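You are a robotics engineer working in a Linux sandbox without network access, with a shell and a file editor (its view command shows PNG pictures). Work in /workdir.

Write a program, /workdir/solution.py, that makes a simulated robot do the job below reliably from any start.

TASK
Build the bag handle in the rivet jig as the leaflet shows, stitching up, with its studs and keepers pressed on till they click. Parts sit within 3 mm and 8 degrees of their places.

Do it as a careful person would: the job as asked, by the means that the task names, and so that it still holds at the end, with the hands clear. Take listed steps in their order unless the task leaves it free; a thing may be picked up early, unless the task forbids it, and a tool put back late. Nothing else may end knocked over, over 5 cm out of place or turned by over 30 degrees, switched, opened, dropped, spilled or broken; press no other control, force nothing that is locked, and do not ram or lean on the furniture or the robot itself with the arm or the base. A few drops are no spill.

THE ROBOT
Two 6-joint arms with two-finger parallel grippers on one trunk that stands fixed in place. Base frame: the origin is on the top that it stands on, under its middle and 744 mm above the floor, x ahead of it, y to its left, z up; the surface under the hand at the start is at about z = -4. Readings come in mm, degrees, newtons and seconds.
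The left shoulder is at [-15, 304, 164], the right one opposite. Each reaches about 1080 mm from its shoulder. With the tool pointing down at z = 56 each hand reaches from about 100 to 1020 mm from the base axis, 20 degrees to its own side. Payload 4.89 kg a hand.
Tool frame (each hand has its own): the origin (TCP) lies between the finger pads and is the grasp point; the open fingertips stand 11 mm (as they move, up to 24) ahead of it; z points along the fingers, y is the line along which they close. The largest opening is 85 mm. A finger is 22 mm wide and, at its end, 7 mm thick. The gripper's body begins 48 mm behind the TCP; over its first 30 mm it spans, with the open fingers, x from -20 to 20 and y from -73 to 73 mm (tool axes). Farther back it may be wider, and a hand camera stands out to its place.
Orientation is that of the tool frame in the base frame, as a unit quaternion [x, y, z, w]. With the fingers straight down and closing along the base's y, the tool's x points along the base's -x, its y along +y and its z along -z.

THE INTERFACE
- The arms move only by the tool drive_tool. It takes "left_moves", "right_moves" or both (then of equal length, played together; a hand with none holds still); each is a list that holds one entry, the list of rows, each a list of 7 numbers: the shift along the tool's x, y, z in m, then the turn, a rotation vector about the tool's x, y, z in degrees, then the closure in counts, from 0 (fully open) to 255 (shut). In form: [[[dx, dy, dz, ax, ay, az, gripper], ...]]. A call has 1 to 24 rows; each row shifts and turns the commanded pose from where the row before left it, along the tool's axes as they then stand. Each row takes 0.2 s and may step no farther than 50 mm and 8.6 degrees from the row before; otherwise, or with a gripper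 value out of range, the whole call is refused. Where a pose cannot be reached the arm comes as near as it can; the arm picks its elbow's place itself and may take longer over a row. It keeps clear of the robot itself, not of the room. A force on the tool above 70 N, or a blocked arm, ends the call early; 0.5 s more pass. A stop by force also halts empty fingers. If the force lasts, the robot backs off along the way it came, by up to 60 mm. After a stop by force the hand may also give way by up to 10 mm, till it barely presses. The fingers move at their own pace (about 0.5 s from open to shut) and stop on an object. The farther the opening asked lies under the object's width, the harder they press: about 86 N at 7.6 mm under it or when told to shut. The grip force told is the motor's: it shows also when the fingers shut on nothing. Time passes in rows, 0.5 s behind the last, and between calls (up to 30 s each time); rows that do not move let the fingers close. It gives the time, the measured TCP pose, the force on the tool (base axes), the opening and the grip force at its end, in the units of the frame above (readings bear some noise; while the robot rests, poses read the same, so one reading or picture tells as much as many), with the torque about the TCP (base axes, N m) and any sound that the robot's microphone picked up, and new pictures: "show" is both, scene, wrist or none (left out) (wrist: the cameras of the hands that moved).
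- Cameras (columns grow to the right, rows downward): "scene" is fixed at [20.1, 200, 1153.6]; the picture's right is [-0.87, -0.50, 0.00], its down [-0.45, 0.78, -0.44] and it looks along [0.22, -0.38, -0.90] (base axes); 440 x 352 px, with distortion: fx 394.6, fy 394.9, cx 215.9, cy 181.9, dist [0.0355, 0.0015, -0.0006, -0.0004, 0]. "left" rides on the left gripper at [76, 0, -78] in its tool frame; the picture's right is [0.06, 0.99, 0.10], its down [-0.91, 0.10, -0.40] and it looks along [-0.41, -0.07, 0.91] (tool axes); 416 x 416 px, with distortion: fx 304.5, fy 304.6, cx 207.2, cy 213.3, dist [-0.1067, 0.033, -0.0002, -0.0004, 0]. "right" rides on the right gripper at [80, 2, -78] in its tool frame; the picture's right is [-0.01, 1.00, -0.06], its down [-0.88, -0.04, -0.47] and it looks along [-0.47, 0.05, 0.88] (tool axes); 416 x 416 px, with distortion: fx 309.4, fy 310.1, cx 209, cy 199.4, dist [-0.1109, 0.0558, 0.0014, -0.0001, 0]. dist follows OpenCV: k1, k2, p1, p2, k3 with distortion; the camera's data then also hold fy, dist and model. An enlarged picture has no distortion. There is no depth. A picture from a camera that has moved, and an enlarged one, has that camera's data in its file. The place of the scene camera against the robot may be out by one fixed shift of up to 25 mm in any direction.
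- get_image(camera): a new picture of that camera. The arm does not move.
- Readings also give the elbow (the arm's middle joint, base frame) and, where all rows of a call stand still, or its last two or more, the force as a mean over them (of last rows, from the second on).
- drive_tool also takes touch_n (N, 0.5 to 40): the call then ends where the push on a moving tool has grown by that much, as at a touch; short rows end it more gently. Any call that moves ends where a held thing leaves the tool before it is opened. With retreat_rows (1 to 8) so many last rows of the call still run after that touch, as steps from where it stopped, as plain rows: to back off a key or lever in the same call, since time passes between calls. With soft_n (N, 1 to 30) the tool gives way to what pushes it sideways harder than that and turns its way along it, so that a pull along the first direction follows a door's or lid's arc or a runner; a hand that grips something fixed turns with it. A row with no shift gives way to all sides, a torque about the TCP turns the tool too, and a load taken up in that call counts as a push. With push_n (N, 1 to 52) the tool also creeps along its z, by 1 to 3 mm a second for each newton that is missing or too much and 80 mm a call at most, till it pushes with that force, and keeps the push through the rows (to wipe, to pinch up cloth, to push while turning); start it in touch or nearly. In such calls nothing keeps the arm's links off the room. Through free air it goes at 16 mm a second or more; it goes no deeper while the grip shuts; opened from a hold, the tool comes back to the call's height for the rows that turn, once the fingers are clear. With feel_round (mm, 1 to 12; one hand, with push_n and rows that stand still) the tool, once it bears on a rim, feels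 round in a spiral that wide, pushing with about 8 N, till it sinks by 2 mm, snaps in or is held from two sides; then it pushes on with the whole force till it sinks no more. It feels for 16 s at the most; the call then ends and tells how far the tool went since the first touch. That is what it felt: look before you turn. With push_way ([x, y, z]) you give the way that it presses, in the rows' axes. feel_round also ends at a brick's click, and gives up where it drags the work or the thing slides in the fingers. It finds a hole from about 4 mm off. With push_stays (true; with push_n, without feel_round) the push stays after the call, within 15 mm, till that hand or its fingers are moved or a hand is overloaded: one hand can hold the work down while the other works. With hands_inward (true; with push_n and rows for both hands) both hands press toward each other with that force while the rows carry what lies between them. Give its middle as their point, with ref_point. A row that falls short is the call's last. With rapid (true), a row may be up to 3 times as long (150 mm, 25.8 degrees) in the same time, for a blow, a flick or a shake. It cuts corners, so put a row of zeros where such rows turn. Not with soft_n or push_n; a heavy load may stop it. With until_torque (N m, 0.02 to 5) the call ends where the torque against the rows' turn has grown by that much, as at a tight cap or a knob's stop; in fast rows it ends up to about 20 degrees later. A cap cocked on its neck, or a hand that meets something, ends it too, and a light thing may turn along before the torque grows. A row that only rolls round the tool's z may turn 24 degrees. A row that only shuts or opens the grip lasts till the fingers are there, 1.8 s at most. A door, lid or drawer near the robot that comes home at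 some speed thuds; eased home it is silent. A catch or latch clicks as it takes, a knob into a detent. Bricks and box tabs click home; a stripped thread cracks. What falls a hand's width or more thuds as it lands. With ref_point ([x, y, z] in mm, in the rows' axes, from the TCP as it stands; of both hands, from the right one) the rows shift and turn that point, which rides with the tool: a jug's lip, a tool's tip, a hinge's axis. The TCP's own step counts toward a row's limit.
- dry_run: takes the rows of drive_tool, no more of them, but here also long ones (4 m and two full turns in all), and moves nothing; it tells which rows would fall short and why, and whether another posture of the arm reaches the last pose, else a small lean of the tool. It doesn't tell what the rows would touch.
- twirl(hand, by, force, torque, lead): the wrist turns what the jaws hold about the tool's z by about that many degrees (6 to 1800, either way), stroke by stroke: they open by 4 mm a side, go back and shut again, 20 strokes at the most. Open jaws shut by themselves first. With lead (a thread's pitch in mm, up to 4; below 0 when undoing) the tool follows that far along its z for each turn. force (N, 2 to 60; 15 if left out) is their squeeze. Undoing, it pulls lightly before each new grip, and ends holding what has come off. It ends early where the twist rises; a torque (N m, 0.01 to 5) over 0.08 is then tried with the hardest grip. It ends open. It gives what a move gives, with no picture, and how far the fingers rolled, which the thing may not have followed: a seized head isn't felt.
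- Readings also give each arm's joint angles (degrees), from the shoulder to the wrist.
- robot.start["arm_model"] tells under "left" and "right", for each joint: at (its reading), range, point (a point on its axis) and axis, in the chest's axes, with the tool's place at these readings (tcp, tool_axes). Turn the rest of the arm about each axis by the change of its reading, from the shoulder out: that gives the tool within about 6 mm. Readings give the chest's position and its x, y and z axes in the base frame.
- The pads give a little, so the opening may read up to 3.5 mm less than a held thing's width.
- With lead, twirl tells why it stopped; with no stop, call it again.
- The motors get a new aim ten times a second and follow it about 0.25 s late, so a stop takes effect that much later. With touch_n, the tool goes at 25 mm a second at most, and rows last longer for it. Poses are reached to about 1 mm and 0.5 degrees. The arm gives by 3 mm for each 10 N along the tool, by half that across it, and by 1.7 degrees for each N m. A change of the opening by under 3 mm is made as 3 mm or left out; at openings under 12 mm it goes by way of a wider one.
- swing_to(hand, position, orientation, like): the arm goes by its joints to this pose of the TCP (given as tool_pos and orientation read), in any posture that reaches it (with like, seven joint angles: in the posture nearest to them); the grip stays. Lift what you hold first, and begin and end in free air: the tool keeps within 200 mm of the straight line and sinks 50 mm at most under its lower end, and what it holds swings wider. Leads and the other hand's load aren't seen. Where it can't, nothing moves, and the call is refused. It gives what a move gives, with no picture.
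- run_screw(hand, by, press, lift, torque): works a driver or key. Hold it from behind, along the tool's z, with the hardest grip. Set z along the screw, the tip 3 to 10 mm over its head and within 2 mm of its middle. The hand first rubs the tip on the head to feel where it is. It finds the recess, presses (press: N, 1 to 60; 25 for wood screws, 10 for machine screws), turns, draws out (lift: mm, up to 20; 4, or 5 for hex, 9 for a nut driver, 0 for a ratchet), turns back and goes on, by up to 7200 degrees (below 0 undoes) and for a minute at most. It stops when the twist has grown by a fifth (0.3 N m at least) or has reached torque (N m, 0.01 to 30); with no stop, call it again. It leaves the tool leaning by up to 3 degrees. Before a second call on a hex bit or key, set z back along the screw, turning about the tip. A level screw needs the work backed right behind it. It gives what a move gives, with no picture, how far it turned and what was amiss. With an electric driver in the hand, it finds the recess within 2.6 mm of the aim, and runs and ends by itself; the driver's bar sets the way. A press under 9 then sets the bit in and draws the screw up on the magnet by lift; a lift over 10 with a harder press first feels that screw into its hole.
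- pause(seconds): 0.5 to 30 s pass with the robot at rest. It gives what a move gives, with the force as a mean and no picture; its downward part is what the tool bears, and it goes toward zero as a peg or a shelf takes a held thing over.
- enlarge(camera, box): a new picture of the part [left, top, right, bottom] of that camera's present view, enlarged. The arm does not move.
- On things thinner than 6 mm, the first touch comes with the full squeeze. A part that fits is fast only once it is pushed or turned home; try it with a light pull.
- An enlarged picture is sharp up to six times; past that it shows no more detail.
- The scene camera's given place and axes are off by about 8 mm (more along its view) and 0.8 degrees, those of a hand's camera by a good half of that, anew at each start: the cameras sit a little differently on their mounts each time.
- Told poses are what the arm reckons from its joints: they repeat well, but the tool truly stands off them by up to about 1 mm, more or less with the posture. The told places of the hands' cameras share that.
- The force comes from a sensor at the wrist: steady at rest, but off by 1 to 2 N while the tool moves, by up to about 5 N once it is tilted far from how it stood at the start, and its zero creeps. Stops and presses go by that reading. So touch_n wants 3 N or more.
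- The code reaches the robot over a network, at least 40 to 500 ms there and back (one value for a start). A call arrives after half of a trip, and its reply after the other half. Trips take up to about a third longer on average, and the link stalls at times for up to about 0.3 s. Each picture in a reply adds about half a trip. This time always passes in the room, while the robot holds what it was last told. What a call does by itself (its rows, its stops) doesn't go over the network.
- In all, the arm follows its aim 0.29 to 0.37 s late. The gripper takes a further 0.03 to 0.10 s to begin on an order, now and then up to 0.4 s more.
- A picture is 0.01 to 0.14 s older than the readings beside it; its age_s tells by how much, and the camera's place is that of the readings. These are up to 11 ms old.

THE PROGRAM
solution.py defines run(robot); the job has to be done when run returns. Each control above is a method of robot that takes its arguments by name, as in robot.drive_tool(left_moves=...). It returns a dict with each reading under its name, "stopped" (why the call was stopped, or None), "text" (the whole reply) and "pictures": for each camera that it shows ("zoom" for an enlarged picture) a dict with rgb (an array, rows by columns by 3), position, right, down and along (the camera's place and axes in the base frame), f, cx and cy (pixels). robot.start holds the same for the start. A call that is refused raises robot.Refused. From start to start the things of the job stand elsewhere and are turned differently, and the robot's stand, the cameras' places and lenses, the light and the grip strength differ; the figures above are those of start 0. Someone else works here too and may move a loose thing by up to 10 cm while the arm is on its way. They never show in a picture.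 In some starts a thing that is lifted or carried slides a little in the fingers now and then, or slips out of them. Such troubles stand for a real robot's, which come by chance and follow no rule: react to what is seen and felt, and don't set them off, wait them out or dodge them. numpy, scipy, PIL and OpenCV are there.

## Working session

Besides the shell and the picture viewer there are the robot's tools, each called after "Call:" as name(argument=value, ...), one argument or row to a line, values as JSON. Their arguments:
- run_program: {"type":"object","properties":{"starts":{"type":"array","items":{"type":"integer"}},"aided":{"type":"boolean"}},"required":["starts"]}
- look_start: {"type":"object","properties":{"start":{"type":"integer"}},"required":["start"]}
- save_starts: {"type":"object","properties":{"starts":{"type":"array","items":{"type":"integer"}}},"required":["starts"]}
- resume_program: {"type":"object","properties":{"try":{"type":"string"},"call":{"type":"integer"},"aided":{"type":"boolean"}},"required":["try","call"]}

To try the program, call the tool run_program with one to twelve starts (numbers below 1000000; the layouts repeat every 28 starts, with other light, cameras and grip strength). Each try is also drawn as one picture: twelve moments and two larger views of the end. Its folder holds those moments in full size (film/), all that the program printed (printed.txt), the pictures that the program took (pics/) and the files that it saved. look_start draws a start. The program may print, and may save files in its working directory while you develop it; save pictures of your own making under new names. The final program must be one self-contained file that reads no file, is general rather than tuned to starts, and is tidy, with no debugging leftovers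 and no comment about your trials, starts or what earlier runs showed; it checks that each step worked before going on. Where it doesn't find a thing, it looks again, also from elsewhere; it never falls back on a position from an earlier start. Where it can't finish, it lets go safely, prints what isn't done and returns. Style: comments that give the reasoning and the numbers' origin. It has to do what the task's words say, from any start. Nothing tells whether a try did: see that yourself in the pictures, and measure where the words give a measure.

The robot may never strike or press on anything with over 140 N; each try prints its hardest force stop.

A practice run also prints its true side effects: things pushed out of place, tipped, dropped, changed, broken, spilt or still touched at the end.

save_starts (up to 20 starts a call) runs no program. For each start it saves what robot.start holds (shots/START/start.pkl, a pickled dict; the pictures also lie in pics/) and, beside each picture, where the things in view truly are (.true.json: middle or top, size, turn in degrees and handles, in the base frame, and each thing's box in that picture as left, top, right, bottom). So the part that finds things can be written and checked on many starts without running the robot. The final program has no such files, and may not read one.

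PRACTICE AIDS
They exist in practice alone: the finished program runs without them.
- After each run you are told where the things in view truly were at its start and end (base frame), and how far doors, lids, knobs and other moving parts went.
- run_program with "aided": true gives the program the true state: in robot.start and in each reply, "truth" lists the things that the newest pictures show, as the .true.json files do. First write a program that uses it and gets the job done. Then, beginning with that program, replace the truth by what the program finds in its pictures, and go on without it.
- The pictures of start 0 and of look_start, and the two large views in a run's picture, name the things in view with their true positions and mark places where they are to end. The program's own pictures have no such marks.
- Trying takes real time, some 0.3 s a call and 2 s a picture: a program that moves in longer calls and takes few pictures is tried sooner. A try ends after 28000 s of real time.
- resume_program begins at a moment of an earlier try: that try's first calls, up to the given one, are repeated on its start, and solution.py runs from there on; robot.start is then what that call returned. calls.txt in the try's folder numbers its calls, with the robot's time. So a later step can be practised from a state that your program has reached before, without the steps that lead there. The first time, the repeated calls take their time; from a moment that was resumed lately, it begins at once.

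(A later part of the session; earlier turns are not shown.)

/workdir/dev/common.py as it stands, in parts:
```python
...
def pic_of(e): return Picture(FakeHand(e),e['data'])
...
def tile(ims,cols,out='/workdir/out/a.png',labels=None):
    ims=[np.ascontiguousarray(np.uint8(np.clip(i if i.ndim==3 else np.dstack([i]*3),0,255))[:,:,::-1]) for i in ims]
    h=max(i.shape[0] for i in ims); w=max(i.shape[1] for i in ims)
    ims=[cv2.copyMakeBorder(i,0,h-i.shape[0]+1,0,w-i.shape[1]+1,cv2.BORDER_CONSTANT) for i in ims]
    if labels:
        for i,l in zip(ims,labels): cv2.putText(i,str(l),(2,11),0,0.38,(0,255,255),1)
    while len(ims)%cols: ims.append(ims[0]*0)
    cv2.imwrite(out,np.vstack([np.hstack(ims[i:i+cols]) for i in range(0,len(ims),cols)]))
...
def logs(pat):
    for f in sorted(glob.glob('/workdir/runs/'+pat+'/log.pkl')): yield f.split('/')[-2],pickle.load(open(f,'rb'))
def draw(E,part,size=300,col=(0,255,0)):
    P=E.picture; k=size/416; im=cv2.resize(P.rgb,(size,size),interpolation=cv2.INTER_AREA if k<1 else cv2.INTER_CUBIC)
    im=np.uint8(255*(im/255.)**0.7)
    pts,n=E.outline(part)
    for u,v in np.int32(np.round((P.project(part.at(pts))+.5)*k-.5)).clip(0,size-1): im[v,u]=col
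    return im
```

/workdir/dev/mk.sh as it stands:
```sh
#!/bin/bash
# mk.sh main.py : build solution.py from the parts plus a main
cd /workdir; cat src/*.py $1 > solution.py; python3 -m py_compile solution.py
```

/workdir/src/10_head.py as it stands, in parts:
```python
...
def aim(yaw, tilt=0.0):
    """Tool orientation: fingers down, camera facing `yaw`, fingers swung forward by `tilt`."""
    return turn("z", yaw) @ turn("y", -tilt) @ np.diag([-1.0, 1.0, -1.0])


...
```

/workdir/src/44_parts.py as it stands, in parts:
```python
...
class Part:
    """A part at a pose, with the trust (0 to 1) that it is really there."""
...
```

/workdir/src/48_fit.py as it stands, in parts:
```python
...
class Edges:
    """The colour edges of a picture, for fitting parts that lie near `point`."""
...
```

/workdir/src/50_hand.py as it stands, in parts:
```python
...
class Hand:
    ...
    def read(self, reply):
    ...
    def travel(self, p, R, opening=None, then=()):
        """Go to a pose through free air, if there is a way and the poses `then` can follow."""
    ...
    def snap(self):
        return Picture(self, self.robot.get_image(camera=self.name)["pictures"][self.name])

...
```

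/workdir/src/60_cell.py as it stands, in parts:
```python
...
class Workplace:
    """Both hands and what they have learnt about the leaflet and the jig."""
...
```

Call:
run_program(
  starts=[0],
)

```text
start 0: the program crashed; ended at 908 s after 691 calls; force stops 0; side effects: none; picture: runs/015_start0/film.png
truly, at the start (base frame, mm): beige lining strip middle [420.0, 214.0, 17.0], turned 50.0 degrees; red core strip middle [346.0, 316.0, 17.0], turned -127.0 degrees; stitched black top strip middle [384.0, 266.0, 17.0], turned -137.0 degrees; brown ring tab middle [317.0, -383.0, 15.0], turned -98.0 degrees; brown ring tab middle [379.0, -392.0, 15.0], turned -98.0 degrees; brass rivet post middle [468.0, -329.0, 5.0], turned -49.0 degrees; brass rivet post middle [407.0, -88.0, 5.0], turned -83.0 degrees; brass keeper middle [390.0, -241.0, 2.0], turned -147.0 degrees; brass keeper middle [304.0, -513.0, 2.0], turned -131.0 degrees; silver dome stud middle [195.0, -86.0, 2.0], turned -107.0 degrees; silver dome stud middle [367.0, 110.0, 2.0], turned -179.0 degrees; silver dome stud middle [126.0, -282.0, 2.0], turned 79.0 degrees; silver dome stud middle [512.0, -419.0, 2.0], turned 68.0 degrees; silver dome stud middle [478.0, -237.0, 2.0], turned 97.0 degrees; leaflet middle [637.0, -40.0, 119.0], turned -89.0 degrees; tab rest middle [348.0, -385.0, 4.0], turned -98.0 degrees
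truly, at the end (base frame, mm): beige lining strip middle [453.0, 181.0, 2.0], turned 29.0 degrees; red core strip middle [310.0, -71.0, 20.0], turned 90.0 degrees; stitched black top strip middle [309.0, -72.0, 26.0], turned -90.0 degrees; brown ring tab middle [309.0, 71.0, 22.0], turned 90.0 degrees; brown ring tab middle [311.0, -213.0, 22.0], turned -89.0 degrees; brass rivet post middle [310.0, 50.0, 25.0], turned -57.0 degrees; silver dome stud middle [311.0, -192.0, 36.0], turned -136.0 degrees; silver dome stud middle [367.0, 110.0, 2.0], turned -179.0 degrees; silver dome stud middle [310.0, -16.0, 36.0], turned 113.0 degrees; silver dome stud middle [310.0, -71.0, 36.0], turned 119.0 degrees; silver dome stud middle [310.0, -126.0, 36.0], turned 116.0 degrees; leather rest middle [382.0, 266.0, 5.0], turned -55.0 degrees; leaflet middle [637.0, -40.0, 119.0], turned -89.0 degrees
Traceback (most recent call last):
  File "solution.py", line 1458, in run
    g, held = K.take(seat.name); h = g.hand
              ~~~~~~^^^^^^^^^^^
  File "solution.py", line 1405, in take
    raise Failed(f"no {name} could be picked up")
<run_path>.Failed: no stud could be picked up
```

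```bash
cd /workdir; tail -n +6 runs/015_start0/notes.txt | grep -v '^view' | sed 's/  */ /g' | cut -c1-170
```

```text
hover post [408.84 -87.2 -2.13] left 0 5.8 (320, 0) t 154.0
inspect 27 post [406.42 -87.74 -2.15] [-2.42 -0.54 -0.02] -0.0 trust 0.99
 settle 3 [ 0.48 0.14 -0.04] 0.31
 grip [0.38 0.04 0.56] w 0.04 83.1 [ 0.1 -0.3 0. ] [ 0.47 -0.29 33.45]
held 28 [ 0.47 0. 33.45] [0. 0. 0.] [ 0. -0. 0.] trust 0.0 w 5.9
held 29 [ 0.47 0. 33.45] [-0. 0. 0.] [0. 0. 0.] trust 0.0 w 5.9
 settle 3 [-0.62 -0.06 0.1 ] 0.12
PLACE post [-0.02 0.54 1.5 ] [ 0.2 -0.3 1.2] True []
hover post [ 274.4 -321.35 -2.13] left 0 5.8 (300, 0) t 177.2
inspect 32 post [ 275.6 -320.51 -2.19] [ 1.2 0.84 -0.05] -0.0 trust 1.0
 settle 3 [-0.7 0.41 -0.71] 0.41
 grip [ 0.6 -0.49 0.89] w 0.04 31.4 [ 0.5 -0.2 0.6] [ 0.75 -0.36 33.78]
held 33 [ 0.51 0.18 33.8 ] [-0.24 0.18 0.02] [-0. -0.38 0. ] trust 0.0 w 5.9
held 34 [ 0.51 0.18 33.8 ] [ 0. -0. 0.] [ 0. -0. -0.] trust 0.0 w 5.9
 settle 3 [-1.06 0.51 0.45] 0.39
PLACE post [0.24 0.41 3.35] [-0.1 0.1 0. ] True []
hover post [214.96 -49.33 -2.13] left 0 5.8 (300, 0) t 201.4
inspect 37 post [213.18 -49.3 -2.18] [-1.78 0.02 -0.05] -0.0 trust 1.0
 settle 3 [0.22 0.4 0.09] 0.42
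 grip [ 0.22 0. -0.11] w 0.04 83.4 [ 0.2 -0.5 0.3] [ 0.07 -0.25 32.78]
held 38 [ 0.07 0. 32.78] [0. 0. 0.] [ 0. 0. -0.] trust 0.0 w 5.9
held 39 [ 0.07 0. 32.78] [0. 0. 0.] [ 0. -0. 0.] trust 0.0 w 5.9
 settle 3 [-0.36 -0.5 -0.03] 0.57
PLACE post [0.14 0.5 1.47] [-0.3 -0.5 1.3] True []
hover post [ 467.99 -329.12 -2.13] right 0 5.8 (300, 0) t 225.6
inspect 42 post [ 467.96 -329.15 -2.15] [-0.03 -0.03 -0.02] -0.0 trust 1.0
 settle 3 [ 0.44 -0.05 -0.35] 0.0
 grip [-0.96 0.45 -0.15] w 0.04 32.7 [-0.4 -0.5 -0.2] [-0.87 0.61 32.75]
held 43 [-0.87 -0. 32.75] [ 0. -0. 0.] [-0. 0. 0.] trust 0.0 w 5.9
held 44 [-0.87 -0. 32.75] [-0. 0. 0.] [-0. 0. 0.] trust 0.0 w 5.9
 settle 3 [-0.1 0.09 -0.2 ] 0.23
PLACE post [-0.1 -0.31 1.5 ] [-0.4 0.3 1.1] True []
hover post [ 69.22 -160.89 -2.13] right 0 5.8 (20, 0) t 256.0
inspect 47 post [ 69.59 -163.03 -2.15] [ 0.38 -2.13 -0.02] 0.0 trust 1.0
 settle 3 [-0.39 0.53 -0.94] 0.26
 grip [ 0.01 -0.47 -0.04] w 0.04 83.3 [-0.3 0.1 -0.3] [-0.29 0.43 32.85]
held 48 [-0.29 -0. 32.85] [ 0. -0. 0.] [ 0. -0. -0.] trust 0.0 w 5.9
held 49 [-0.29 -0. 32.85] [-0. -0. 0.] [ 0. 0. -0.] trust 0.0 w 5.9
 settle 3 [ 0.04 -0.31 -0.21] 0.47
PLACE post [ 0.14 -0.11 1.49] [-1.2 -1.7 5.4] False []
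hover beige [419. 214.44 14.87] right 0 25 (0, 0) t 282.4
inspect 52 beige [420.15 214.03 15.67] [ 1.15 -0.41 0.8 ] 1.14 trust 1.0
 settle 3 [ 0.15 -0.23 -0.4 ] 0.22
 grip [0.55 0.17 0.8 ] w 0.14 23.3 [-0.1 -0.1 0.7] [ 0.48 0.31 23.33]
held 53 [ 0.41 0.23 23.26] [-0.07 0.23 -0.08] [ 0. -0.83 -0.02] trust 0.11 w 21.8
held 54 [ 0.39 0.32 23.28] [-0.02 0.09 0.02] [0. 0.17 0.23] trust 0.12 w 21.8
 settle 3 [ 0.16 -0.54 -0.97] 0.28
PLACE beige [0.06 1.06 0.65] [0. 0.1 0.8] True []
hover core [347. 316.44 14.87] left 0 25 (0, 0) t 310.3
inspect 57 core [345.74 315.44 15.15] [-1.26 -1. 0.28] -1.59 trust 0.95
 settle 3 [-0.24 -0.24 0.32] 0.57
 grip [-0.14 0.16 -0.08] w 0.14 23.3 [-0.1 0.1 0.3] [ 0.13 -0.27 22.45]
held 58 [ 0.12 0.18 22.8 ] [-0.01 0.18 0.34] [ 0. -0. 0.01] trust 0.95 w 25.4
held 59 [-0.25 -0.3 22.54] [-0.37 -0.47 -0.26] [-0.01 -0.15 0.02] trust 0.9 w 25.4
 settle 3 [0.41 0. 0.17] 0.3
PLACE core [ 0.01 0.3 -1.36] [ 0. -0.6 0.3] False []
hover tab [ 382.86 -374.8 14.87] right -9 25 (0, 0) t 347.5
inspect 62 tab [ 381.64 -371.78 14.18] [-1.22 3.02 -0.69] 2.45 trust 0.86
 settle 3 [ 0.08 -0.12 -0.62] 0.21
 grip [-0.62 -0.52 0.38] w 0.44 22.5 [ 0.2 0. -0.3] [-8.52 0.61 22.91]
held 63 [-8.83 0.56 23.03] [-0.31 0.56 0.13] [-0.01 -0.12 -0.51] trust 0.86 w 25.7
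held 64 [-8.81 0.03 23.04] [ 0.02 -0.53 0.01] [0.02 0.55 0.12] trust 0.91 w 25.7
 settle 3 [0.72 0.83 0.72] 0.27
PLACE tab [-0.28 -0.37 -0.9 ] [-0.4 0.6 4.8] False []
hover tab [ 316.86 -362.8 14.87] right -9 25 (0, 0) t 377.2
inspect 67 tab [ 319.78 -362.75 14.45] [ 2.92 0.05 -0.42] 2.41 trust 0.88
 settle 3 [ 0.34 -0.55 0.11] 0.49
 grip [-0.16 0.35 -0.29] w 0.44 24.9 [-0.1 -0.3 -0.2] [-9.45 0.13 22.23]
held 68 [-9.42 -0.15 22.65] [ 0.03 -0.15 0.41] [ 0.01 -0.52 -0.22] trust 0.85 w 25.7
held 69 [-9.29 0.13 22.82] [0.13 0.28 0.18] [-0. 0.37 -0.11] trust 0.81 w 25.4
 settle 3 [-0.33 0.44 -0.56] 0.38
PLACE tab [-0.33 0.64 0.22] [-0.3 -3.2 5.6] False []
hover black [398. 277.44 14.87] right 0 25 (0, 0) t 407.5
inspect 72 black [384.45 265.97 15.36] [-13.55 -11.47 0.49] 0.44 trust 0.98
 settle 3 [ 0.35 0.13 -0.69] 0.15
 grip [-0.35 -0.37 0.61] w 0.14 24.9 [0. 0. 0.] [-0.52 0.07 23.14]
held 73 [ 0. 0.11 23.39] [0.52 0.11 0.25] [-0.01 0.08 0.11] trust 0.91 w 25.4
held 74 [-0.59 0.11 23.01] [-0.6 0. -0.39] [0.01 0.06 0.03] trust 0.94 w 25.4
 settle 3 [-0.09 0.46 0. ] 0.56
PLACE black [ 0.31 -0.74 -0.36] [-0.9 -0.8 3.2] False []
hover stud [194.71 -86.08 -2.13] right 0 15 (100, 0) t 433.6
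inspect 77 stud [195.02 -86.26 -2.21] [ 0.31 -0.18 -0.08] -0.0 trust 0.76
 settle 3 [0.28 0.26 0. ] 0.46
 grip [-0.62 -0.04 0.2 ] w 0.04 19.0 [-0.5 -0.4 0.8] [ 0.07 -0.7 26.11]
held 78 [-0.01 0.07 26.08] [-0.08 0.07 -0.03] [-0. -0.11 -0. ] trust 0.71 w 15.2
held 79 [ 0.21 0.19 25.89] [ 0.21 0.12 -0.18] [-0. -0.08 -0. ] trust 0.84 w 15.2
 settle 3 [ 0.72 0.47 -0.08] 0.07
PLACE stud [0.92 0.07 5.92] [0. 0.2 1. ] True []
 press [0.99 0.09 2.01] [-0.3 0.4 1.7] [] 0.0
 press [ 0.79 -0.11 1.61] [0. 0.5 6.4] [] 0.0
 press [0.99 0.69 1.21] [ 0.1 0.2 11. ] [] 0.0
 press [1.09 0.39 0.11] [-0.9 0.3 14.1] [] 0.0
 press [1.59 0.59 0.01] [-1.3 -0.1 19.9] [] 0.0
 press [1.69 0.49 0.01] [-1.8 0.7 25. ] [] 0.0
 press [ 1.99 0.69 -0.09] [-3.1 0.8 31. ] [] 0.0
 press [ 2.09 0.79 -0.09] [-4. 0.3 36.8] [] 0.0
 press [ 2.59 1.29 -0.19] [-4.5 0.3 42.3] [] 0.0
 press [ 2.69 1.49 -0.29] [-4.8 0.7 47.6] [] 0.0
 press [ 2.89 1.79 -0.29] [-5.1 0.5 52.9] [] 0.0
hover stud [ 475.85 -236.75 -2.13] right 0 15 (40, 0) t 477.1
inspect 83 stud [ 477.68 -236.94 -2.2 ] [ 1.83 -0.19 -0.07] 0.0 trust 0.88
 settle 3 [ 0.22 -0.76 0.4 ] 0.4
 grip [-0.28 -0.06 0.3 ] w -0.36 15.9 [ 0.1 -0.9 0.9] [-0.17 -0.21 26.2 ]
held 84 [ 0.58 0.02 26.18] [ 0.75 0.02 -0.02] [-0. -0.27 0. ] trust 1.0 w 14.8
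held 85 [ 0.51 0.01 25.99] [-0.08 -0.01 -0.19] [ 0. -0.06 0. ] trust 0.88 w 14.8
 settle 3 [ 0.09 -0.4 0.02] 0.33
PLACE stud [-0.21 -0.5 3.62] [-0.7 -0.6 1.6] True []
 press [0.2 0. 1.91] [0.2 0.4 0.9] [] 0.0
 press [0.5 0.2 1.71] [-0.4 0.3 4.8] [] 0.0
 press [0.4 0.2 1.41] [-0.5 0.4 10.2] [] 0.0
 press [0.4 0.2 0.51] [-2.1 0. 13.5] [] 0.0
 press [0.4 0.3 0.41] [-2.3 -1.1 19.4] [] 0.0
 press [0.4 0.4 0.41] [-4.4 -1.4 25.2] [] 0.0
 press [0.6 0.5 0.41] [-5.9 -2.5 31.1] [] 0.0
 press [0.8 0.5 0.41] [-6.7 -3. 36.5] [] 0.0
 press [0.9 0.7 0.61] [-8. -4.2 42.2] [] 0.0
 press [1. 0.7 0.61] [-9.2 -4.9 48. ] [] 0.0
 press [1. 0.7 0.51] [-10.3 -5.8 52.9] [] 0.0
hover stud [ 510.99 -419.23 -2.13] right 0 15 (0, 0) t 521.7
inspect 89 stud [ 511.01 -419.36 -2.17] [ 0.02 -0.13 -0.04] -0.0 trust 0.94
 settle 3 [ 0.29 -0.84 -0.34] 0.38
 grip [ 0.29 -0.14 -0.24] w 0.04 19.6 [ 0.1 -0.3 0.1] [ 0.14 0.09 25.67]
held 90 [ 0.57 0.24 25.63] [ 0.43 0.24 -0.04] [ 0. -0.15 0. ] trust 0.95 w 15.2
held 91 [ 0.3 0.19 25.47] [-0.27 -0.05 -0.16] [-0. -0.1 0. ] trust 0.95 w 15.2
 settle 3 [-0.47 -0.26 -0.06] 0.3
PLACE stud [-0.47 -0.36 3.94] [0.3 0.6 0.5] True []
 press [0.47 0.52 2.31] [0.3 0.5 1. ] [] 0.0
 press [0.67 0.62 2.01] [-0.2 0. 5.2] [] 0.0
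 press [1.07 0.92 1.71] [-1.7 -0.3 10. ] [] 0.0
 press [0.97 0.72 0.71] [-3. -1.5 14. ] [] 0.0
 press [1.07 0.82 0.61] [-4.1 -2.5 19.5] [] 0.0
 press [0.87 0.82 0.61] [-3.9 -2.7 23.9] [] 0.0
 press [0.97 0.82 0.61] [-4.7 -3.7 30. ] [] 0.0
 press [0.97 0.82 0.51] [-5.9 -4.7 35.3] [] 0.0
 press [1.07 0.92 0.51] [-7.1 -5.5 41. ] [] 0.0
 press [1.17 0.92 0.51] [-7.9 -6.4 46.2] [] 0.0
 press [1.27 1.02 0.51] [-9.3 -7.2 51.4] [] 0.0
 press [1.47 1.22 0.51] [-9.8 -7.8 57.4] [] 0.0
hover stud [366.46 109.67 -2.13] left 0 15 (0, 0) t 569.3
inspect 95 stud [366.51 109.71 -2.17] [ 0.05 0.03 -0.04] 0.0 trust 0.76
 settle 3 [-0.31 0.29 0.56] 0.11
 bumped [ 0.09 -0.11 11.86] [ 0.2 -0.2 2. ]
hover stud [ 125.1 -282.35 -2.13] left 0 15 (280, 0) t 604.9
inspect 97 stud [ 125.39 -281.94 -2.2 ] [ 0.3 0.41 -0.07] 0.0 trust 0.73
 settle 3 [ 0.81 -0.06 0.39] 0.18
 grip [-0.59 0.14 0.39] w 0.04 18.1 [-0.1 0.3 0.6] [-0.38 0.81 26.29]
held 98 [ 0.2 -0.17 26.3 ] [ 0.57 -0.17 0.01] [ 0.01 -0.06 0. ] trust 0.95 w 15.2
held 99 [ 0.22 -0.15 26.14] [ 0.02 0.03 -0.16] [ 0. 0.12 -0. ] trust 0.98 w 15.2
 settle 3 [0.22 0.66 0.08] 0.1
PLACE stud [-0.28 0.36 4.08] [0.2 0.1 1.4] True []
 push [-0.28 0.36 3.98] [-0.9 0.9 5.9] []
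 push [-0.28 0.36 3.78] [-1.7 1.7 10.8] []
 push [-0.38 0.36 2.88] [-2.4 2.6 13.8] []
 push [-0.38 0.36 2.88] [-3.4 3.6 19.4] []
 push [-0.38 0.36 2.88] [-4.3 4.6 24.4] []
 push [-0.38 0.36 2.88] [-5.5 5.9 29.7] []
 push [-0.28 0.26 2.78] [-7.1 7.7 37.6] []
 push [-0.28 0.26 2.78] [-8.1 8.5 43.1] []
 push [-0.28 0.26 2.78] [-9. 9.8 48.1] []
 push [-0.28 0.26 2.78] [-9.6 10.8 53. ] []
t: 637.9
left_tool_pos: [310.0, -15.3, 57.4]
left_orientation: [0.393, 0.92, -0.004, -0.003]
left_contact_force: [-9.9, 10.8, 52.8]
left_ft_torque: [0.36, 0.32, 0.0]
left_width: 15.2
left_grip_force: 75.7
left_joint angles: [44.4, 14.4, 0.0, 120.4, 134.6, 89.5, -1.9]
left_elbow: [130.9, 341.0, 576.0]
right_tool_pos: [75.5, -658.8, 558.9]
right_orientation: [0.867, 0.499, -0.002, 0.0]
right_contact_force: [0.4, -0.2, -0.5]
right_ft_torque: [0.05, 0.07, -0.01]
right_width: 85.0
right_grip_force: 0.1
right_joint angles: [-120.1, -27.5, 0.0, 76.0, 48.8, 90.1, 0.1]
right_elbow: [165.1, -253.9, 541.0]
left joints allow a turn about the tool's z of: [170.0, -170.0]
chest position: [-0.3, -0.1, 163.9]
chest axes: [[1.0, 0.0, 0.0005], [0.0, 1.0, 0.0], [-0.0005, 0.0, 1.0]]
hover stud [368.16 109.86 -2.13] left 0 15 (340, 16) t 678.2
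inspect 104 stud [365.72 110.37 -2.15] [-2.44 0.51 -0.02] -0.0 trust 0.47
hover stud [566.31 681.81 -2.13] left 0 15 (60, 16) t 696.5
inspect 107 stud [557.08 679.13 -2.12] [-9.23 -2.68 0.01] 0.0 trust 0.09
hover stud [366.66 109.59 -2.13] left 0 15 (340, 0) t 734.3
inspect 112 stud [366.45 110.29 -2.2 ] [-0.21 0.7 -0.07] 0.0 trust 0.63
 bumped [ 0.65 -0.49 11.2 ] [-0.3 -0.2 0.2]
hover stud [365.82 240.49 -2.13] left 0 15 (0, 0) t 741.3
inspect 113 stud [355.57 236.65 -2.13] [-10.25 -3.84 -0. ] 0.0 trust 0.24
hover stud [366.47 109.77 -2.13] right 0 15 (340, 0) t 752.5
inspect 115 stud [365.95 110.68 -2.14] [-0.52 0.91 -0.01] 0.0 trust 0.56
 settle 3 [-0.25 0.42 -0.77] 0.3
 bumped [0.75 0.52 6.93] [ 0.3 -0.5 2.2]
hover stud [367.63 240.21 -2.13] left 0 15 (0, 0) t 801.6
inspect 120 stud [357.16 233.28 -2.13] [-10.47 -6.93 -0. ] 0.0 trust 0.18
hover stud [367.83 109.39 -2.13] left 0 15 (340, 0) t 819.2
inspect 123 stud [366.38 110.51 -2.17] [-1.45 1.12 -0.04] -0.0 trust 0.53
hover stud [365.25 239.43 -2.13] left 0 15 (0, 0) t 843.0
inspect 128 stud [357.04 233.5 -2.13] [-8.21 -5.93 -0. ] -0.0 trust 0.17
hover stud [366.75 109.68 -2.13] left 0 15 (320, 16) t 845.6
inspect 129 stud [365.63 111.26 -2.15] [-1.11 1.58 -0.02] 0.0 trust 0.47
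hover stud [366.9 240.84 -2.13] right 0 15 (60, 0) t 870.6
inspect 133 stud [357.77 234.89 -2.14] [-9.13 -5.94 -0.01] 0.0 trust 0.17
hover stud [366.9 110.34 -2.13] right 0 15 (140, -24) t 874.9
inspect 134 stud [367.52 110.18 -1.99] [ 0.62 -0.15 0.14] 0.0 trust 0.95
 settle 3 [ 0.22 -0.39 -0.17] 0.29
 bumped [-1.09 2.02 6.57] [-0.1 0.1 1.3]
hover stud [366.18 240.57 -2.13] right 0 15 (340, 0) t 908.1
inspect 139 stud [356.79 234.22 -2.14] [-9.39 -6.35 -0.01] -0.0 trust 0.27
```

```bash
cd /workdir && cat > dev/show.py <<'E'
exec(open('/workdir/dev/common.py').read())
(s,log),=logs(sys.argv[1]); size=int(sys.argv[2]); ims=[];lab=[]
for i in map(int,sys.argv[3:]):
    e=log[i]; P=pic_of(e)
    if 'fit' in e: f=Part(*e['fit']); ims.append(draw(Edges(P,f.p),f,size))
    else: ims.append(np.uint8(255*(cv2.resize(P.rgb,(size,size),interpolation=cv2.INTER_AREA)/255.)**.7))
    lab.append(f"{i} {e['tag']}")
tile(ims,min(len(ims),1600//size),labels=lab)
E
python3 dev/show.py 015_start0 260 28 30 31 35 36 43 53 58 60 61 63 65 66 75 76 78 80 81 82 100 101 95 104 134
cat > dev/t2.py <<'E'
exec(open('/workdir/dev/common.py').read())
(s,log),=logs('015_start0')
for n in ('left','right'):
    a=np.array([e['R'].T@(e['data']['position']-e['p']) for e in log if e['hand']==n]); print(n,a.mean(0),a.std(0))
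E
python3 dev/t2.py
```

```text
left [ 75.63  -1.25 -77.53] [0.18 0.18 0.16]
right [ 79.12   1.37 -76.67] [0.17 0.17 0.16]
```

View /workdir/out/a.png

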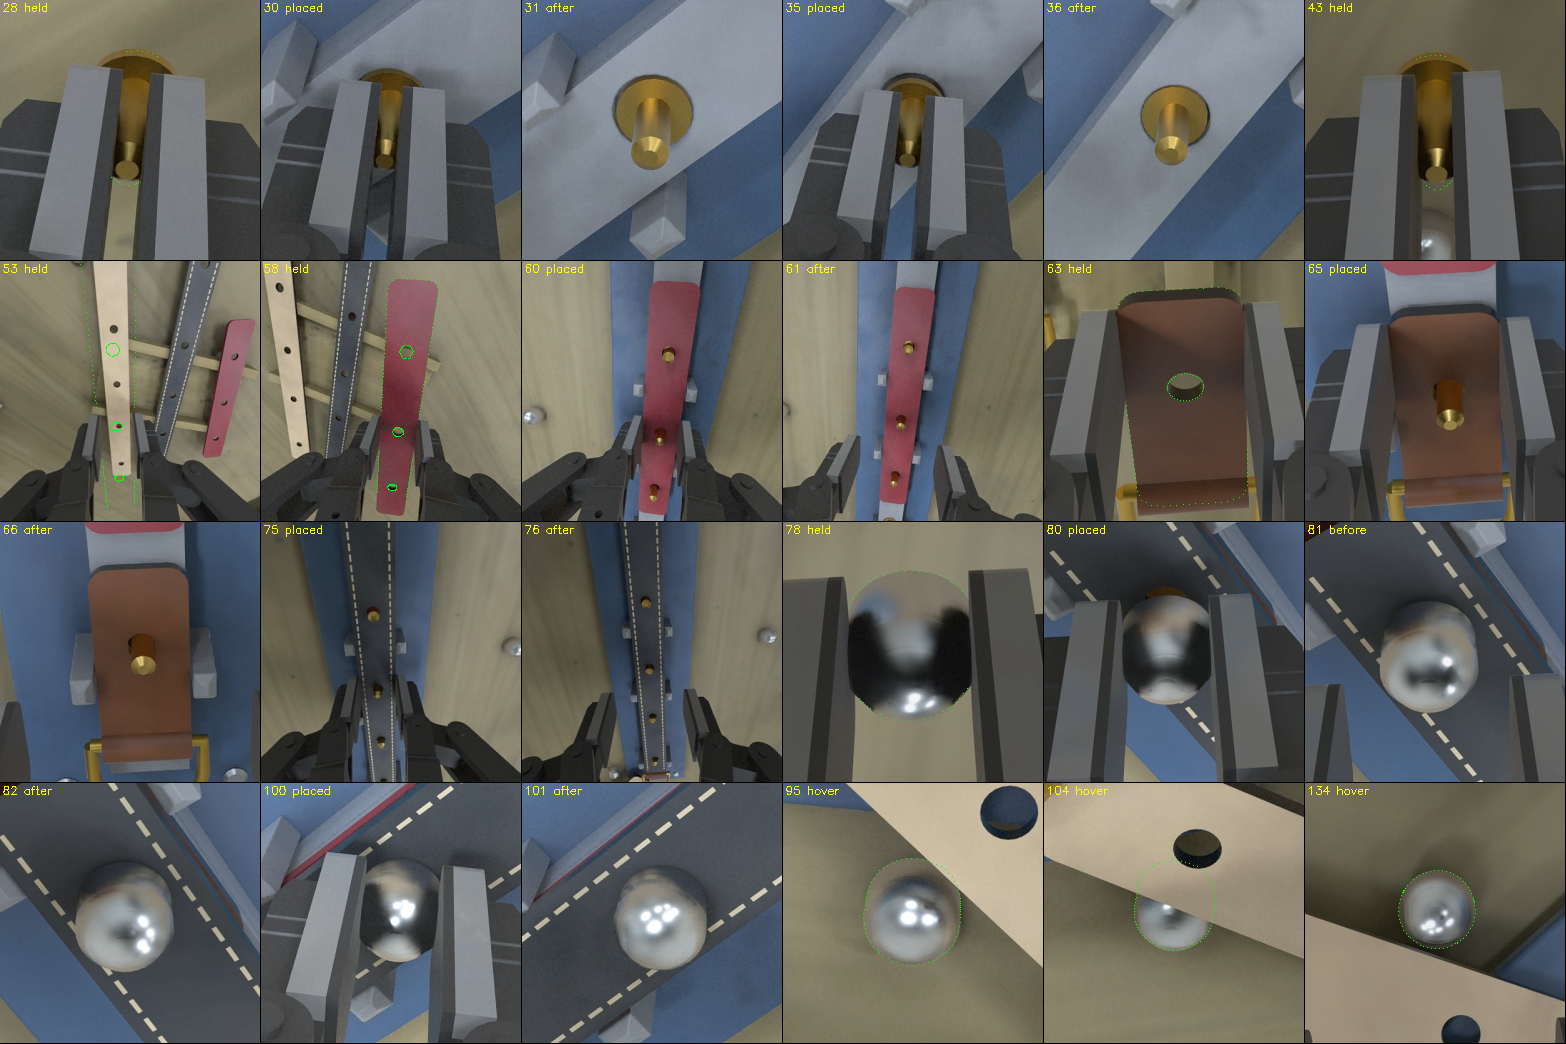

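```bash
cd /workdir && cat > dev/main_x2.py <<'E'
def run(robot):
    W = Workplace(robot); h = W.left
    h.travel(np.array([330, 50, 200.]), aim(0))
    def go(rows, **o):
        h.read(robot.drive_tool(left_moves=[[list(r) + [0] for r in rows]], **o)); return np.r_[h.p, Rotation.from_matrix(h.R @ aim(0).T).as_rotvec(degrees=True)]
    for label, d, n, z, o in (('zero', 0, 1, 0, {}), ('.3', .3, 1, 1, {}), ('1', 1, 1, 1, {}), ('2', 2, 1, 1, {}), ('4', 2, 2, 1, {}), ('8', 4, 2, 1, {}), ('8 norest', 4, 2, 0, {}), ('8 longrest', 4, 2, 6, {}), ('20', 10, 2, 1, {}), ('8 touch', 2, 4, 1, dict(touch_n=8)), ('8 soft', 2, 4, 1, dict(soft_n=3))):
        a = []
        for i in range(14):
            s = 1 if i % 2 == 0 else -1
            v = go([[0, 0, s * d / 1000, 0, 0, 0]] * n + [[0] * 6] * z, **o); v[2] += d * n * (s > 0); a.append(v)
        a = np.array(a); print(label, a.std(0), (a[::2].mean(0) - a[1::2].mean(0))[:3])
    c = []
    for i in range(8):
        v = go([[0] * 6]); P = h.snap(); c.append(np.r_[v[:3], P.told_place, np.degrees(P.told_axes[:, 2])])
    print(np.std(c, 0))
E
dev/mk.sh dev/main_x2.py
```

```text
(no output)
```

Call:
run_program(
  starts=[9],
)

```text
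start 9: the program ran to its end; ended at 217 s after 172 calls; force stops 0; side effects: none; picture: runs/016_start9/film.png
truly, at the start (base frame, mm): beige lining strip middle [488.0, 324.0, 11.0], turned -176.0 degrees; red core strip middle [484.0, 394.0, 11.0], turned 8.0 degrees; stitched black top strip middle [484.0, 268.0, 11.0], turned -180.0 degrees; brown ring tab middle [93.0, -138.0, 10.0], turned -135.0 degrees; brown ring tab middle [137.0, -181.0, 10.0], turned -135.0 degrees; brass rivet post middle [378.0, -208.0, 1.0], turned -129.0 degrees; brass keeper middle [291.0, -254.0, -3.0], turned 48.0 degrees; brass keeper middle [233.0, 85.0, -3.0], turned 11.0 degrees; silver dome stud middle [404.0, 123.0, -2.0], turned 9.0 degrees; silver dome stud middle [279.0, -194.0, -2.0], turned 52.0 degrees; silver dome stud middle [453.0, 47.0, -2.0], turned 176.0 degrees; silver dome stud middle [411.0, -279.0, -2.0], turned 8.0 degrees; leather rest middle [487.0, 328.0, 0.0], turned -90.0 degrees; leaflet middle [630.0, -35.0, 115.0], turned -93.0 degrees
truly, at the end (base frame, mm): beige lining strip middle [488.0, 324.0, 11.0], turned -176.0 degrees; stitched black top strip middle [484.0, 268.0, 11.0], turned -180.0 degrees; brown ring tab middle [93.0, -138.0, 10.0], turned -135.0 degrees; brown ring tab middle [137.0, -181.0, 10.0], turned -135.0 degrees; brass rivet post middle [331.0, -48.0, 1.0], turned -176.0 degrees; brass rivet post middle [378.0, -208.0, 1.0], turned -129.0 degrees; brass keeper middle [291.0, -254.0, -3.0], turned 48.0 degrees; brass keeper middle [233.0, 85.0, -3.0], turned 11.0 degrees; silver dome stud middle [404.0, 123.0, -2.0], turned 9.0 degrees; silver dome stud middle [279.0, -194.0, -2.0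], turned 52.0 degrees; silver dome stud middle [453.0, 47.0, -2.0], turned 176.0 degrees; silver dome stud middle [411.0, -279.0, -2.0], turned 8.0 degrees; leaflet middle [630.0, -35.0, 115.0], turned -93.0 degrees; tab rest middle [117.0, -157.0, -1.0], turned -135.0 degrees; leather rest middle [487.0, 328.0, 0.0], turned -90.0 degrees
zero [0.   0.   0.   0.03 0.   0.  ] [0. 0. 0.]
.3 [0.   0.   0.15 0.03 0.   0.  ] [0.  0.  0.3]
1 [0.07 0.08 0.42 0.04 0.   0.  ] [-0.03 -0.04  0.54]
2 [0.11 0.12 0.28 0.05 0.   0.  ] [ 0.03 -0.1   0.17]
4 [0.15 0.12 0.33 0.05 0.   0.  ] [ 0.13 -0.07  0.39]
8 [0.3  0.14 0.23 0.04 0.03 0.  ] [-0.06  0.01  0.36]
8 norest [0.35 0.3  0.25 0.05 0.06 0.  ] [ 0.16 -0.06  0.34]
8 longrest [0.27 0.31 0.35 0.05 0.   0.  ] [-0.11 -0.01  0.64]
20 [0.15 0.11 0.18 0.04 0.   0.  ] [ 0.07 -0.09  0.09]
8 touch [0.23 0.18 0.31 0.04 0.04 0.  ] [-0.11  0.1   0.  ]
8 soft [0.23 0.34 0.29 0.   0.   0.  ] [0.   0.13 0.07]
[0.   0.   0.03 0.   0.   0.   0.   0.   0.  ]
```

```bash
cd /workdir && cat > dev/main_x2.py <<'E'
def run(robot):
    W = Workplace(robot); h = W.left; R0 = aim(20)
    h.travel(np.array([330, 50, 200.]), R0); p0 = h.p
    out = {}
    def go(rows, **o):
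        h.read(robot.drive_tool(left_moves=[[list(map(float, r)) + [0] for r in rows]], **o)); P = h.snap()
        Rc = P.told_axes @ h.camera_axes.T
        return np.r_[R0.T @ (h.p - p0), Rotation.from_matrix(R0.T @ h.R).as_rotvec(degrees=True), R0.T @ (P.told_place - Rc @ h.camera_place - p0), Rotation.from_matrix(R0.T @ Rc).as_rotvec(degrees=True)]
    for label, d in (('x.6', (.6, 0, 0, 0, 0, 0)), ('x3', (3, 0, 0, 0, 0, 0)), ('z6', (0, 0, 6, 0, 0, 0)), ('z30', (0, 0, 30, 0, 0, 0)), ('xyz', (.05, .05, 6, 0, 0, 0)), ('rot.3', (0, 0, 0, .3, 0, 0)), ('rot3', (0, 0, 0, 0, 0, 3))):
        a = []; d = np.array(d, float)
        for i in range(12):
            s = 1 if i % 2 == 0 else -1
            v = go([s * d / (1000, 1000, 1000, 1, 1, 1), [0] * 6]); a.append(v - np.r_[d, d] * (s > 0))
        a = np.array(a); out[label] = a; print(label, a.std(0), (a[:, :6] - a[:, 6:]).std(0))
    pickle.dump(out, open('x2.pkl', 'wb'))
E
dev/mk.sh dev/main_x2.py
```

```text
(no output)
```

Call:
run_program(
  starts=[15],
)

```text
start 15: the program ran to its end; ended at 124 s after 170 calls; force stops 0; side effects: none; picture: runs/017_start15/film.png
truly, at the start (base frame, mm): stitched black top strip middle [300.0, 418.0, 14.0], turned -180.0 degrees; red core strip middle [288.0, 472.0, 14.0], turned -176.0 degrees; beige lining strip middle [316.0, 362.0, 14.0], turned 0.0 degrees; brown ring tab middle [215.0, -207.0, 14.0], turned -88.0 degrees; brown ring tab middle [281.0, -219.0, 14.0], turned -100.0 degrees; brass rivet post middle [475.0, -226.0, 4.0], turned 158.0 degrees; silver dome stud middle [441.0, -355.0, 1.0], turned 163.0 degrees; leaflet middle [552.0, 117.0, 134.0], turned -79.0 degrees
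truly, at the end (base frame, mm): stitched black top strip middle [300.0, 418.0, 14.0], turned -180.0 degrees; red core strip middle [288.0, 472.0, 14.0], turned -176.0 degrees; beige lining strip middle [316.0, 362.0, 14.0], turned 0.0 degrees; brown ring tab middle [215.0, -207.0, 14.0], turned -88.0 degrees; brown ring tab middle [281.0, -219.0, 14.0], turned -100.0 degrees; brass rivet post middle [364.0, 22.0, 4.0], turned 138.0 degrees; brass rivet post middle [352.0, -117.0, 4.0], turned 154.0 degrees; brass rivet post middle [475.0, -226.0, 4.0], turned 158.0 degrees; silver dome stud middle [441.0, -355.0, 1.0], turned 163.0 degrees; silver dome stud middle [247.0, 176.0, 1.0], turned 125.0 degrees; leaflet middle [552.0, 117.0, 134.0], turned -79.0 degrees; tab rest middle [246.0, -203.0, 3.0], turned -88.0 degrees; leather rest middle [301.0, 417.0, 3.0], turned -73.0 degrees
x.6 [0.3  0.03 0.   0.   0.   0.   0.29 0.01 0.   0.   0.   0.  ] [0.03 0.02 0.   0.   0.   0.  ]
x3 [0.21 0.15 0.22 0.   0.   0.   0.23 0.16 0.2  0.01 0.01 0.01] [0.15 0.1  0.16 0.01 0.01 0.01]
z6 [0.32 0.15 0.17 0.   0.   0.   0.34 0.15 0.15 0.01 0.01 0.01] [0.12 0.21 0.18 0.01 0.01 0.01]
z30 [0.25 0.2  0.17 0.   0.   0.   0.2  0.14 0.22 0.01 0.01 0.01] [0.11 0.11 0.16 0.01 0.01 0.01]
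xyz [0.14 0.26 0.39 0.   0.   0.   0.17 0.22 0.39 0.01 0.01 0.01] [0.17 0.16 0.14 0.01 0.01 0.01]
rot.3 [0.   0.   0.   0.15 0.   0.   0.03 0.01 0.   0.15 0.   0.  ] [0.03 0.01 0.   0.   0.   0.  ]
rot3 [0.05 0.02 0.35 0.   0.   0.14 0.07 0.16 0.29 0.01 0.01 0.13] [0.09 0.16 0.13 0.01 0.01 0.04]
```

```bash
cd /workdir && python3 -c "
import pickle,numpy as np
np.set_printoptions(precision=2,suppress=True,linewidth=200)
o=pickle.load(open('runs/017_start15/x2.pkl','rb'))
for k,c in (('x.6',0),('x3',0),('z6',2),('z6',0),('z30',2),('rot.3',3),('rot3',5)): print(k,c,o[k][:,c],o[k][:,c+6])"
```

```text
x.6 0 [0.47 1.1  0.5  1.1  0.5  1.1  0.5  1.1  0.5  1.1  0.5  1.1 ] [0.5  1.1  0.5  1.1  0.5  1.01 0.5  1.1  0.5  1.1  0.5  1.1 ]
x3 0 [0.01 0.22 0.42 0.38 0.74 0.45 0.78 0.64 0.43 0.42 0.37 0.26] [0.11 0.09 0.66 0.4  0.81 0.34 0.61 0.63 0.47 0.28 0.72 0.21]
z6 2 [-0.3 -0.5 -0.3 -0.2 -0.3 -0.4 -0.2 -0.5 -0.3 -0.5  0.1 -0.1] [-0.54 -0.49 -0.45 -0.63 -0.22 -0.42 -0.22 -0.61 -0.33 -0.19 -0.24 -0.22]
z6 0 [-0.02  0.24  0.02  0.11  0.03  0.04  0.02  0.05 -0.04 -0.02  0.87  0.86] [ 0.02  0.2  -0.02  0.43  0.15  0.34  0.18 -0.03  0.06  0.2   1.05  0.92]
z30 2 [-0.6 -0.3 -0.5 -0.2 -0.1 -0.6 -0.2 -0.4 -0.3 -0.4 -0.1 -0.5] [-0.41 -0.3  -0.78 -0.11 -0.2  -0.8  -0.11 -0.41 -0.4  -0.18 -0.3  -0.28]
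rot.3 3 [-0.32 -0.02 -0.32 -0.02 -0.32 -0.02 -0.32 -0.02 -0.32 -0.02 -0.32 -0.02] [-0.25  0.04 -0.25  0.05 -0.25  0.05 -0.26  0.04 -0.25  0.04 -0.25  0.05]
rot3 5 [-0.14  0.08 -0.14 -0.04  0.2  -0.04  0.32 -0.04  0.09 -0.15  0.09 -0.04] [-0.14  0.02 -0.22 -0.07  0.18 -0.1   0.2  -0.05  0.08 -0.15  0.09 -0.06]
```

```bash
cd /workdir && python3 - <<'E'
import glob,cv2,numpy as np,json
np.set_printoptions(precision=2,suppress=True,linewidth=200)
F=sorted(glob.glob('runs/017_start15/pics/*left.png')); print(len(F),F[:3])
F=F[1:]
g=lambda f: np.float32(cv2.imread(f,0))[20:250,20:396]
w=cv2.createHanningWindow((376,230),cv2.CV_32F)
def sh(a,b):
    M=np.eye(2,3,dtype=np.float32); _,M=cv2.findTransformECC(g(a),g(b),M,cv2.MOTION_TRANSLATION); return M[:,2]
for k,n in ((0,'x.6'),(5,'rot.3')):
    print(n,np.array([sh(F[12*k],f) for f in F[12*k:12*k+12]]).T)
import pickle
o=pickle.load(open('runs/017_start15/x2.pkl','rb'))
for k,n in ((1,'x3'),(2,'z6'),(3,'z30'),(4,'xyz')):
  for par in (0,1):
    s=np.array([sh(F[12*k+par],f) for f in F[12*k+par:12*k+12:2]]); a=o[n][par::2]
    y=-s[:,0]; print(n,'img',y-y.mean(),'tcp',a[:,1]-a[:,1].mean(),'cam',a[:,7]-a[:,7].mean())
E
```

```text
85 ['runs/017_start15/pics/000_left.png', 'runs/017_start15/pics/004_left.png', 'runs/017_start15/pics/007_left.png']
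x.6 [[-0.    0.05  0.06  0.05  0.03  0.05  0.04  0.06  0.03  0.05  0.06  0.06]
 [ 0.    0.02  0.02  0.02  0.02 -0.   -0.01 -0.    0.02  0.01 -0.01 -0.02]]
rot.3 [[-0.   -0.02 -0.   -0.02  0.01  0.01 -0.02 -0.    0.01  0.01  0.01  0.  ]
 [ 0.   -0.01  0.   -0.   -0.   -0.01 -0.02  0.03  0.    0.    0.    0.  ]]
x3 img [ 0.08  0.17  0.13 -0.09 -0.15 -0.13] tcp [ 0.21  0.25 -0.06 -0.15 -0.06 -0.19] cam [ 0.35  0.05 -0.11 -0.12 -0.03 -0.14]
x3 img [ 0.21  0.19  0.12 -0.12 -0.16 -0.24] tcp [ 0.24  0.08 -0.1  -0.04 -0.01 -0.17] cam [ 0.18  0.16  0.06 -0.16 -0.05 -0.19]
z6 img [-0.07  0.01 -0.08 -0.15 -0.08  0.38] tcp [ 0.15  0.06 -0.26  0.06 -0.07  0.05] cam [-0.17 -0.11  0.06  0.01  0.03  0.18]
z6 img [-0.01 -0.02 -0.1  -0.01 -0.11  0.25] tcp [-0.12 -0.06  0.13 -0.18  0.    0.22] cam [ 0.1  -0.01 -0.06  0.12 -0.21  0.06]
z30 img [ 0.07  0.46  0.06 -0.16 -0.2  -0.22] tcp [-0.08  0.27  0.15  0.07 -0.28 -0.13] cam [ 0.03  0.12  0.13 -0.08 -0.22  0.04]
z30 img [ 0.06 -0.35  0.14  0.23  0.11 -0.19] tcp [-0.03 -0.25  0.3   0.16  0.03 -0.2 ] cam [-0.05 -0.08  0.2   0.06 -0.01 -0.13]
xyz img [-0.06 -0.05 -0.22 -0.15 -0.07  0.55] tcp [-0.18  0.04 -0.14 -0.21 -0.18  0.67] cam [ 0.01 -0.11  0.03 -0.23 -0.25  0.56]
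xyz img [ 0.02  0.12  0.05 -0.05  0.06 -0.2 ] tcp [-0.13  0.25 -0.07  0.03  0.23 -0.31] cam [-0.09  0.05  0.23 -0.16  0.15 -0.19]
```

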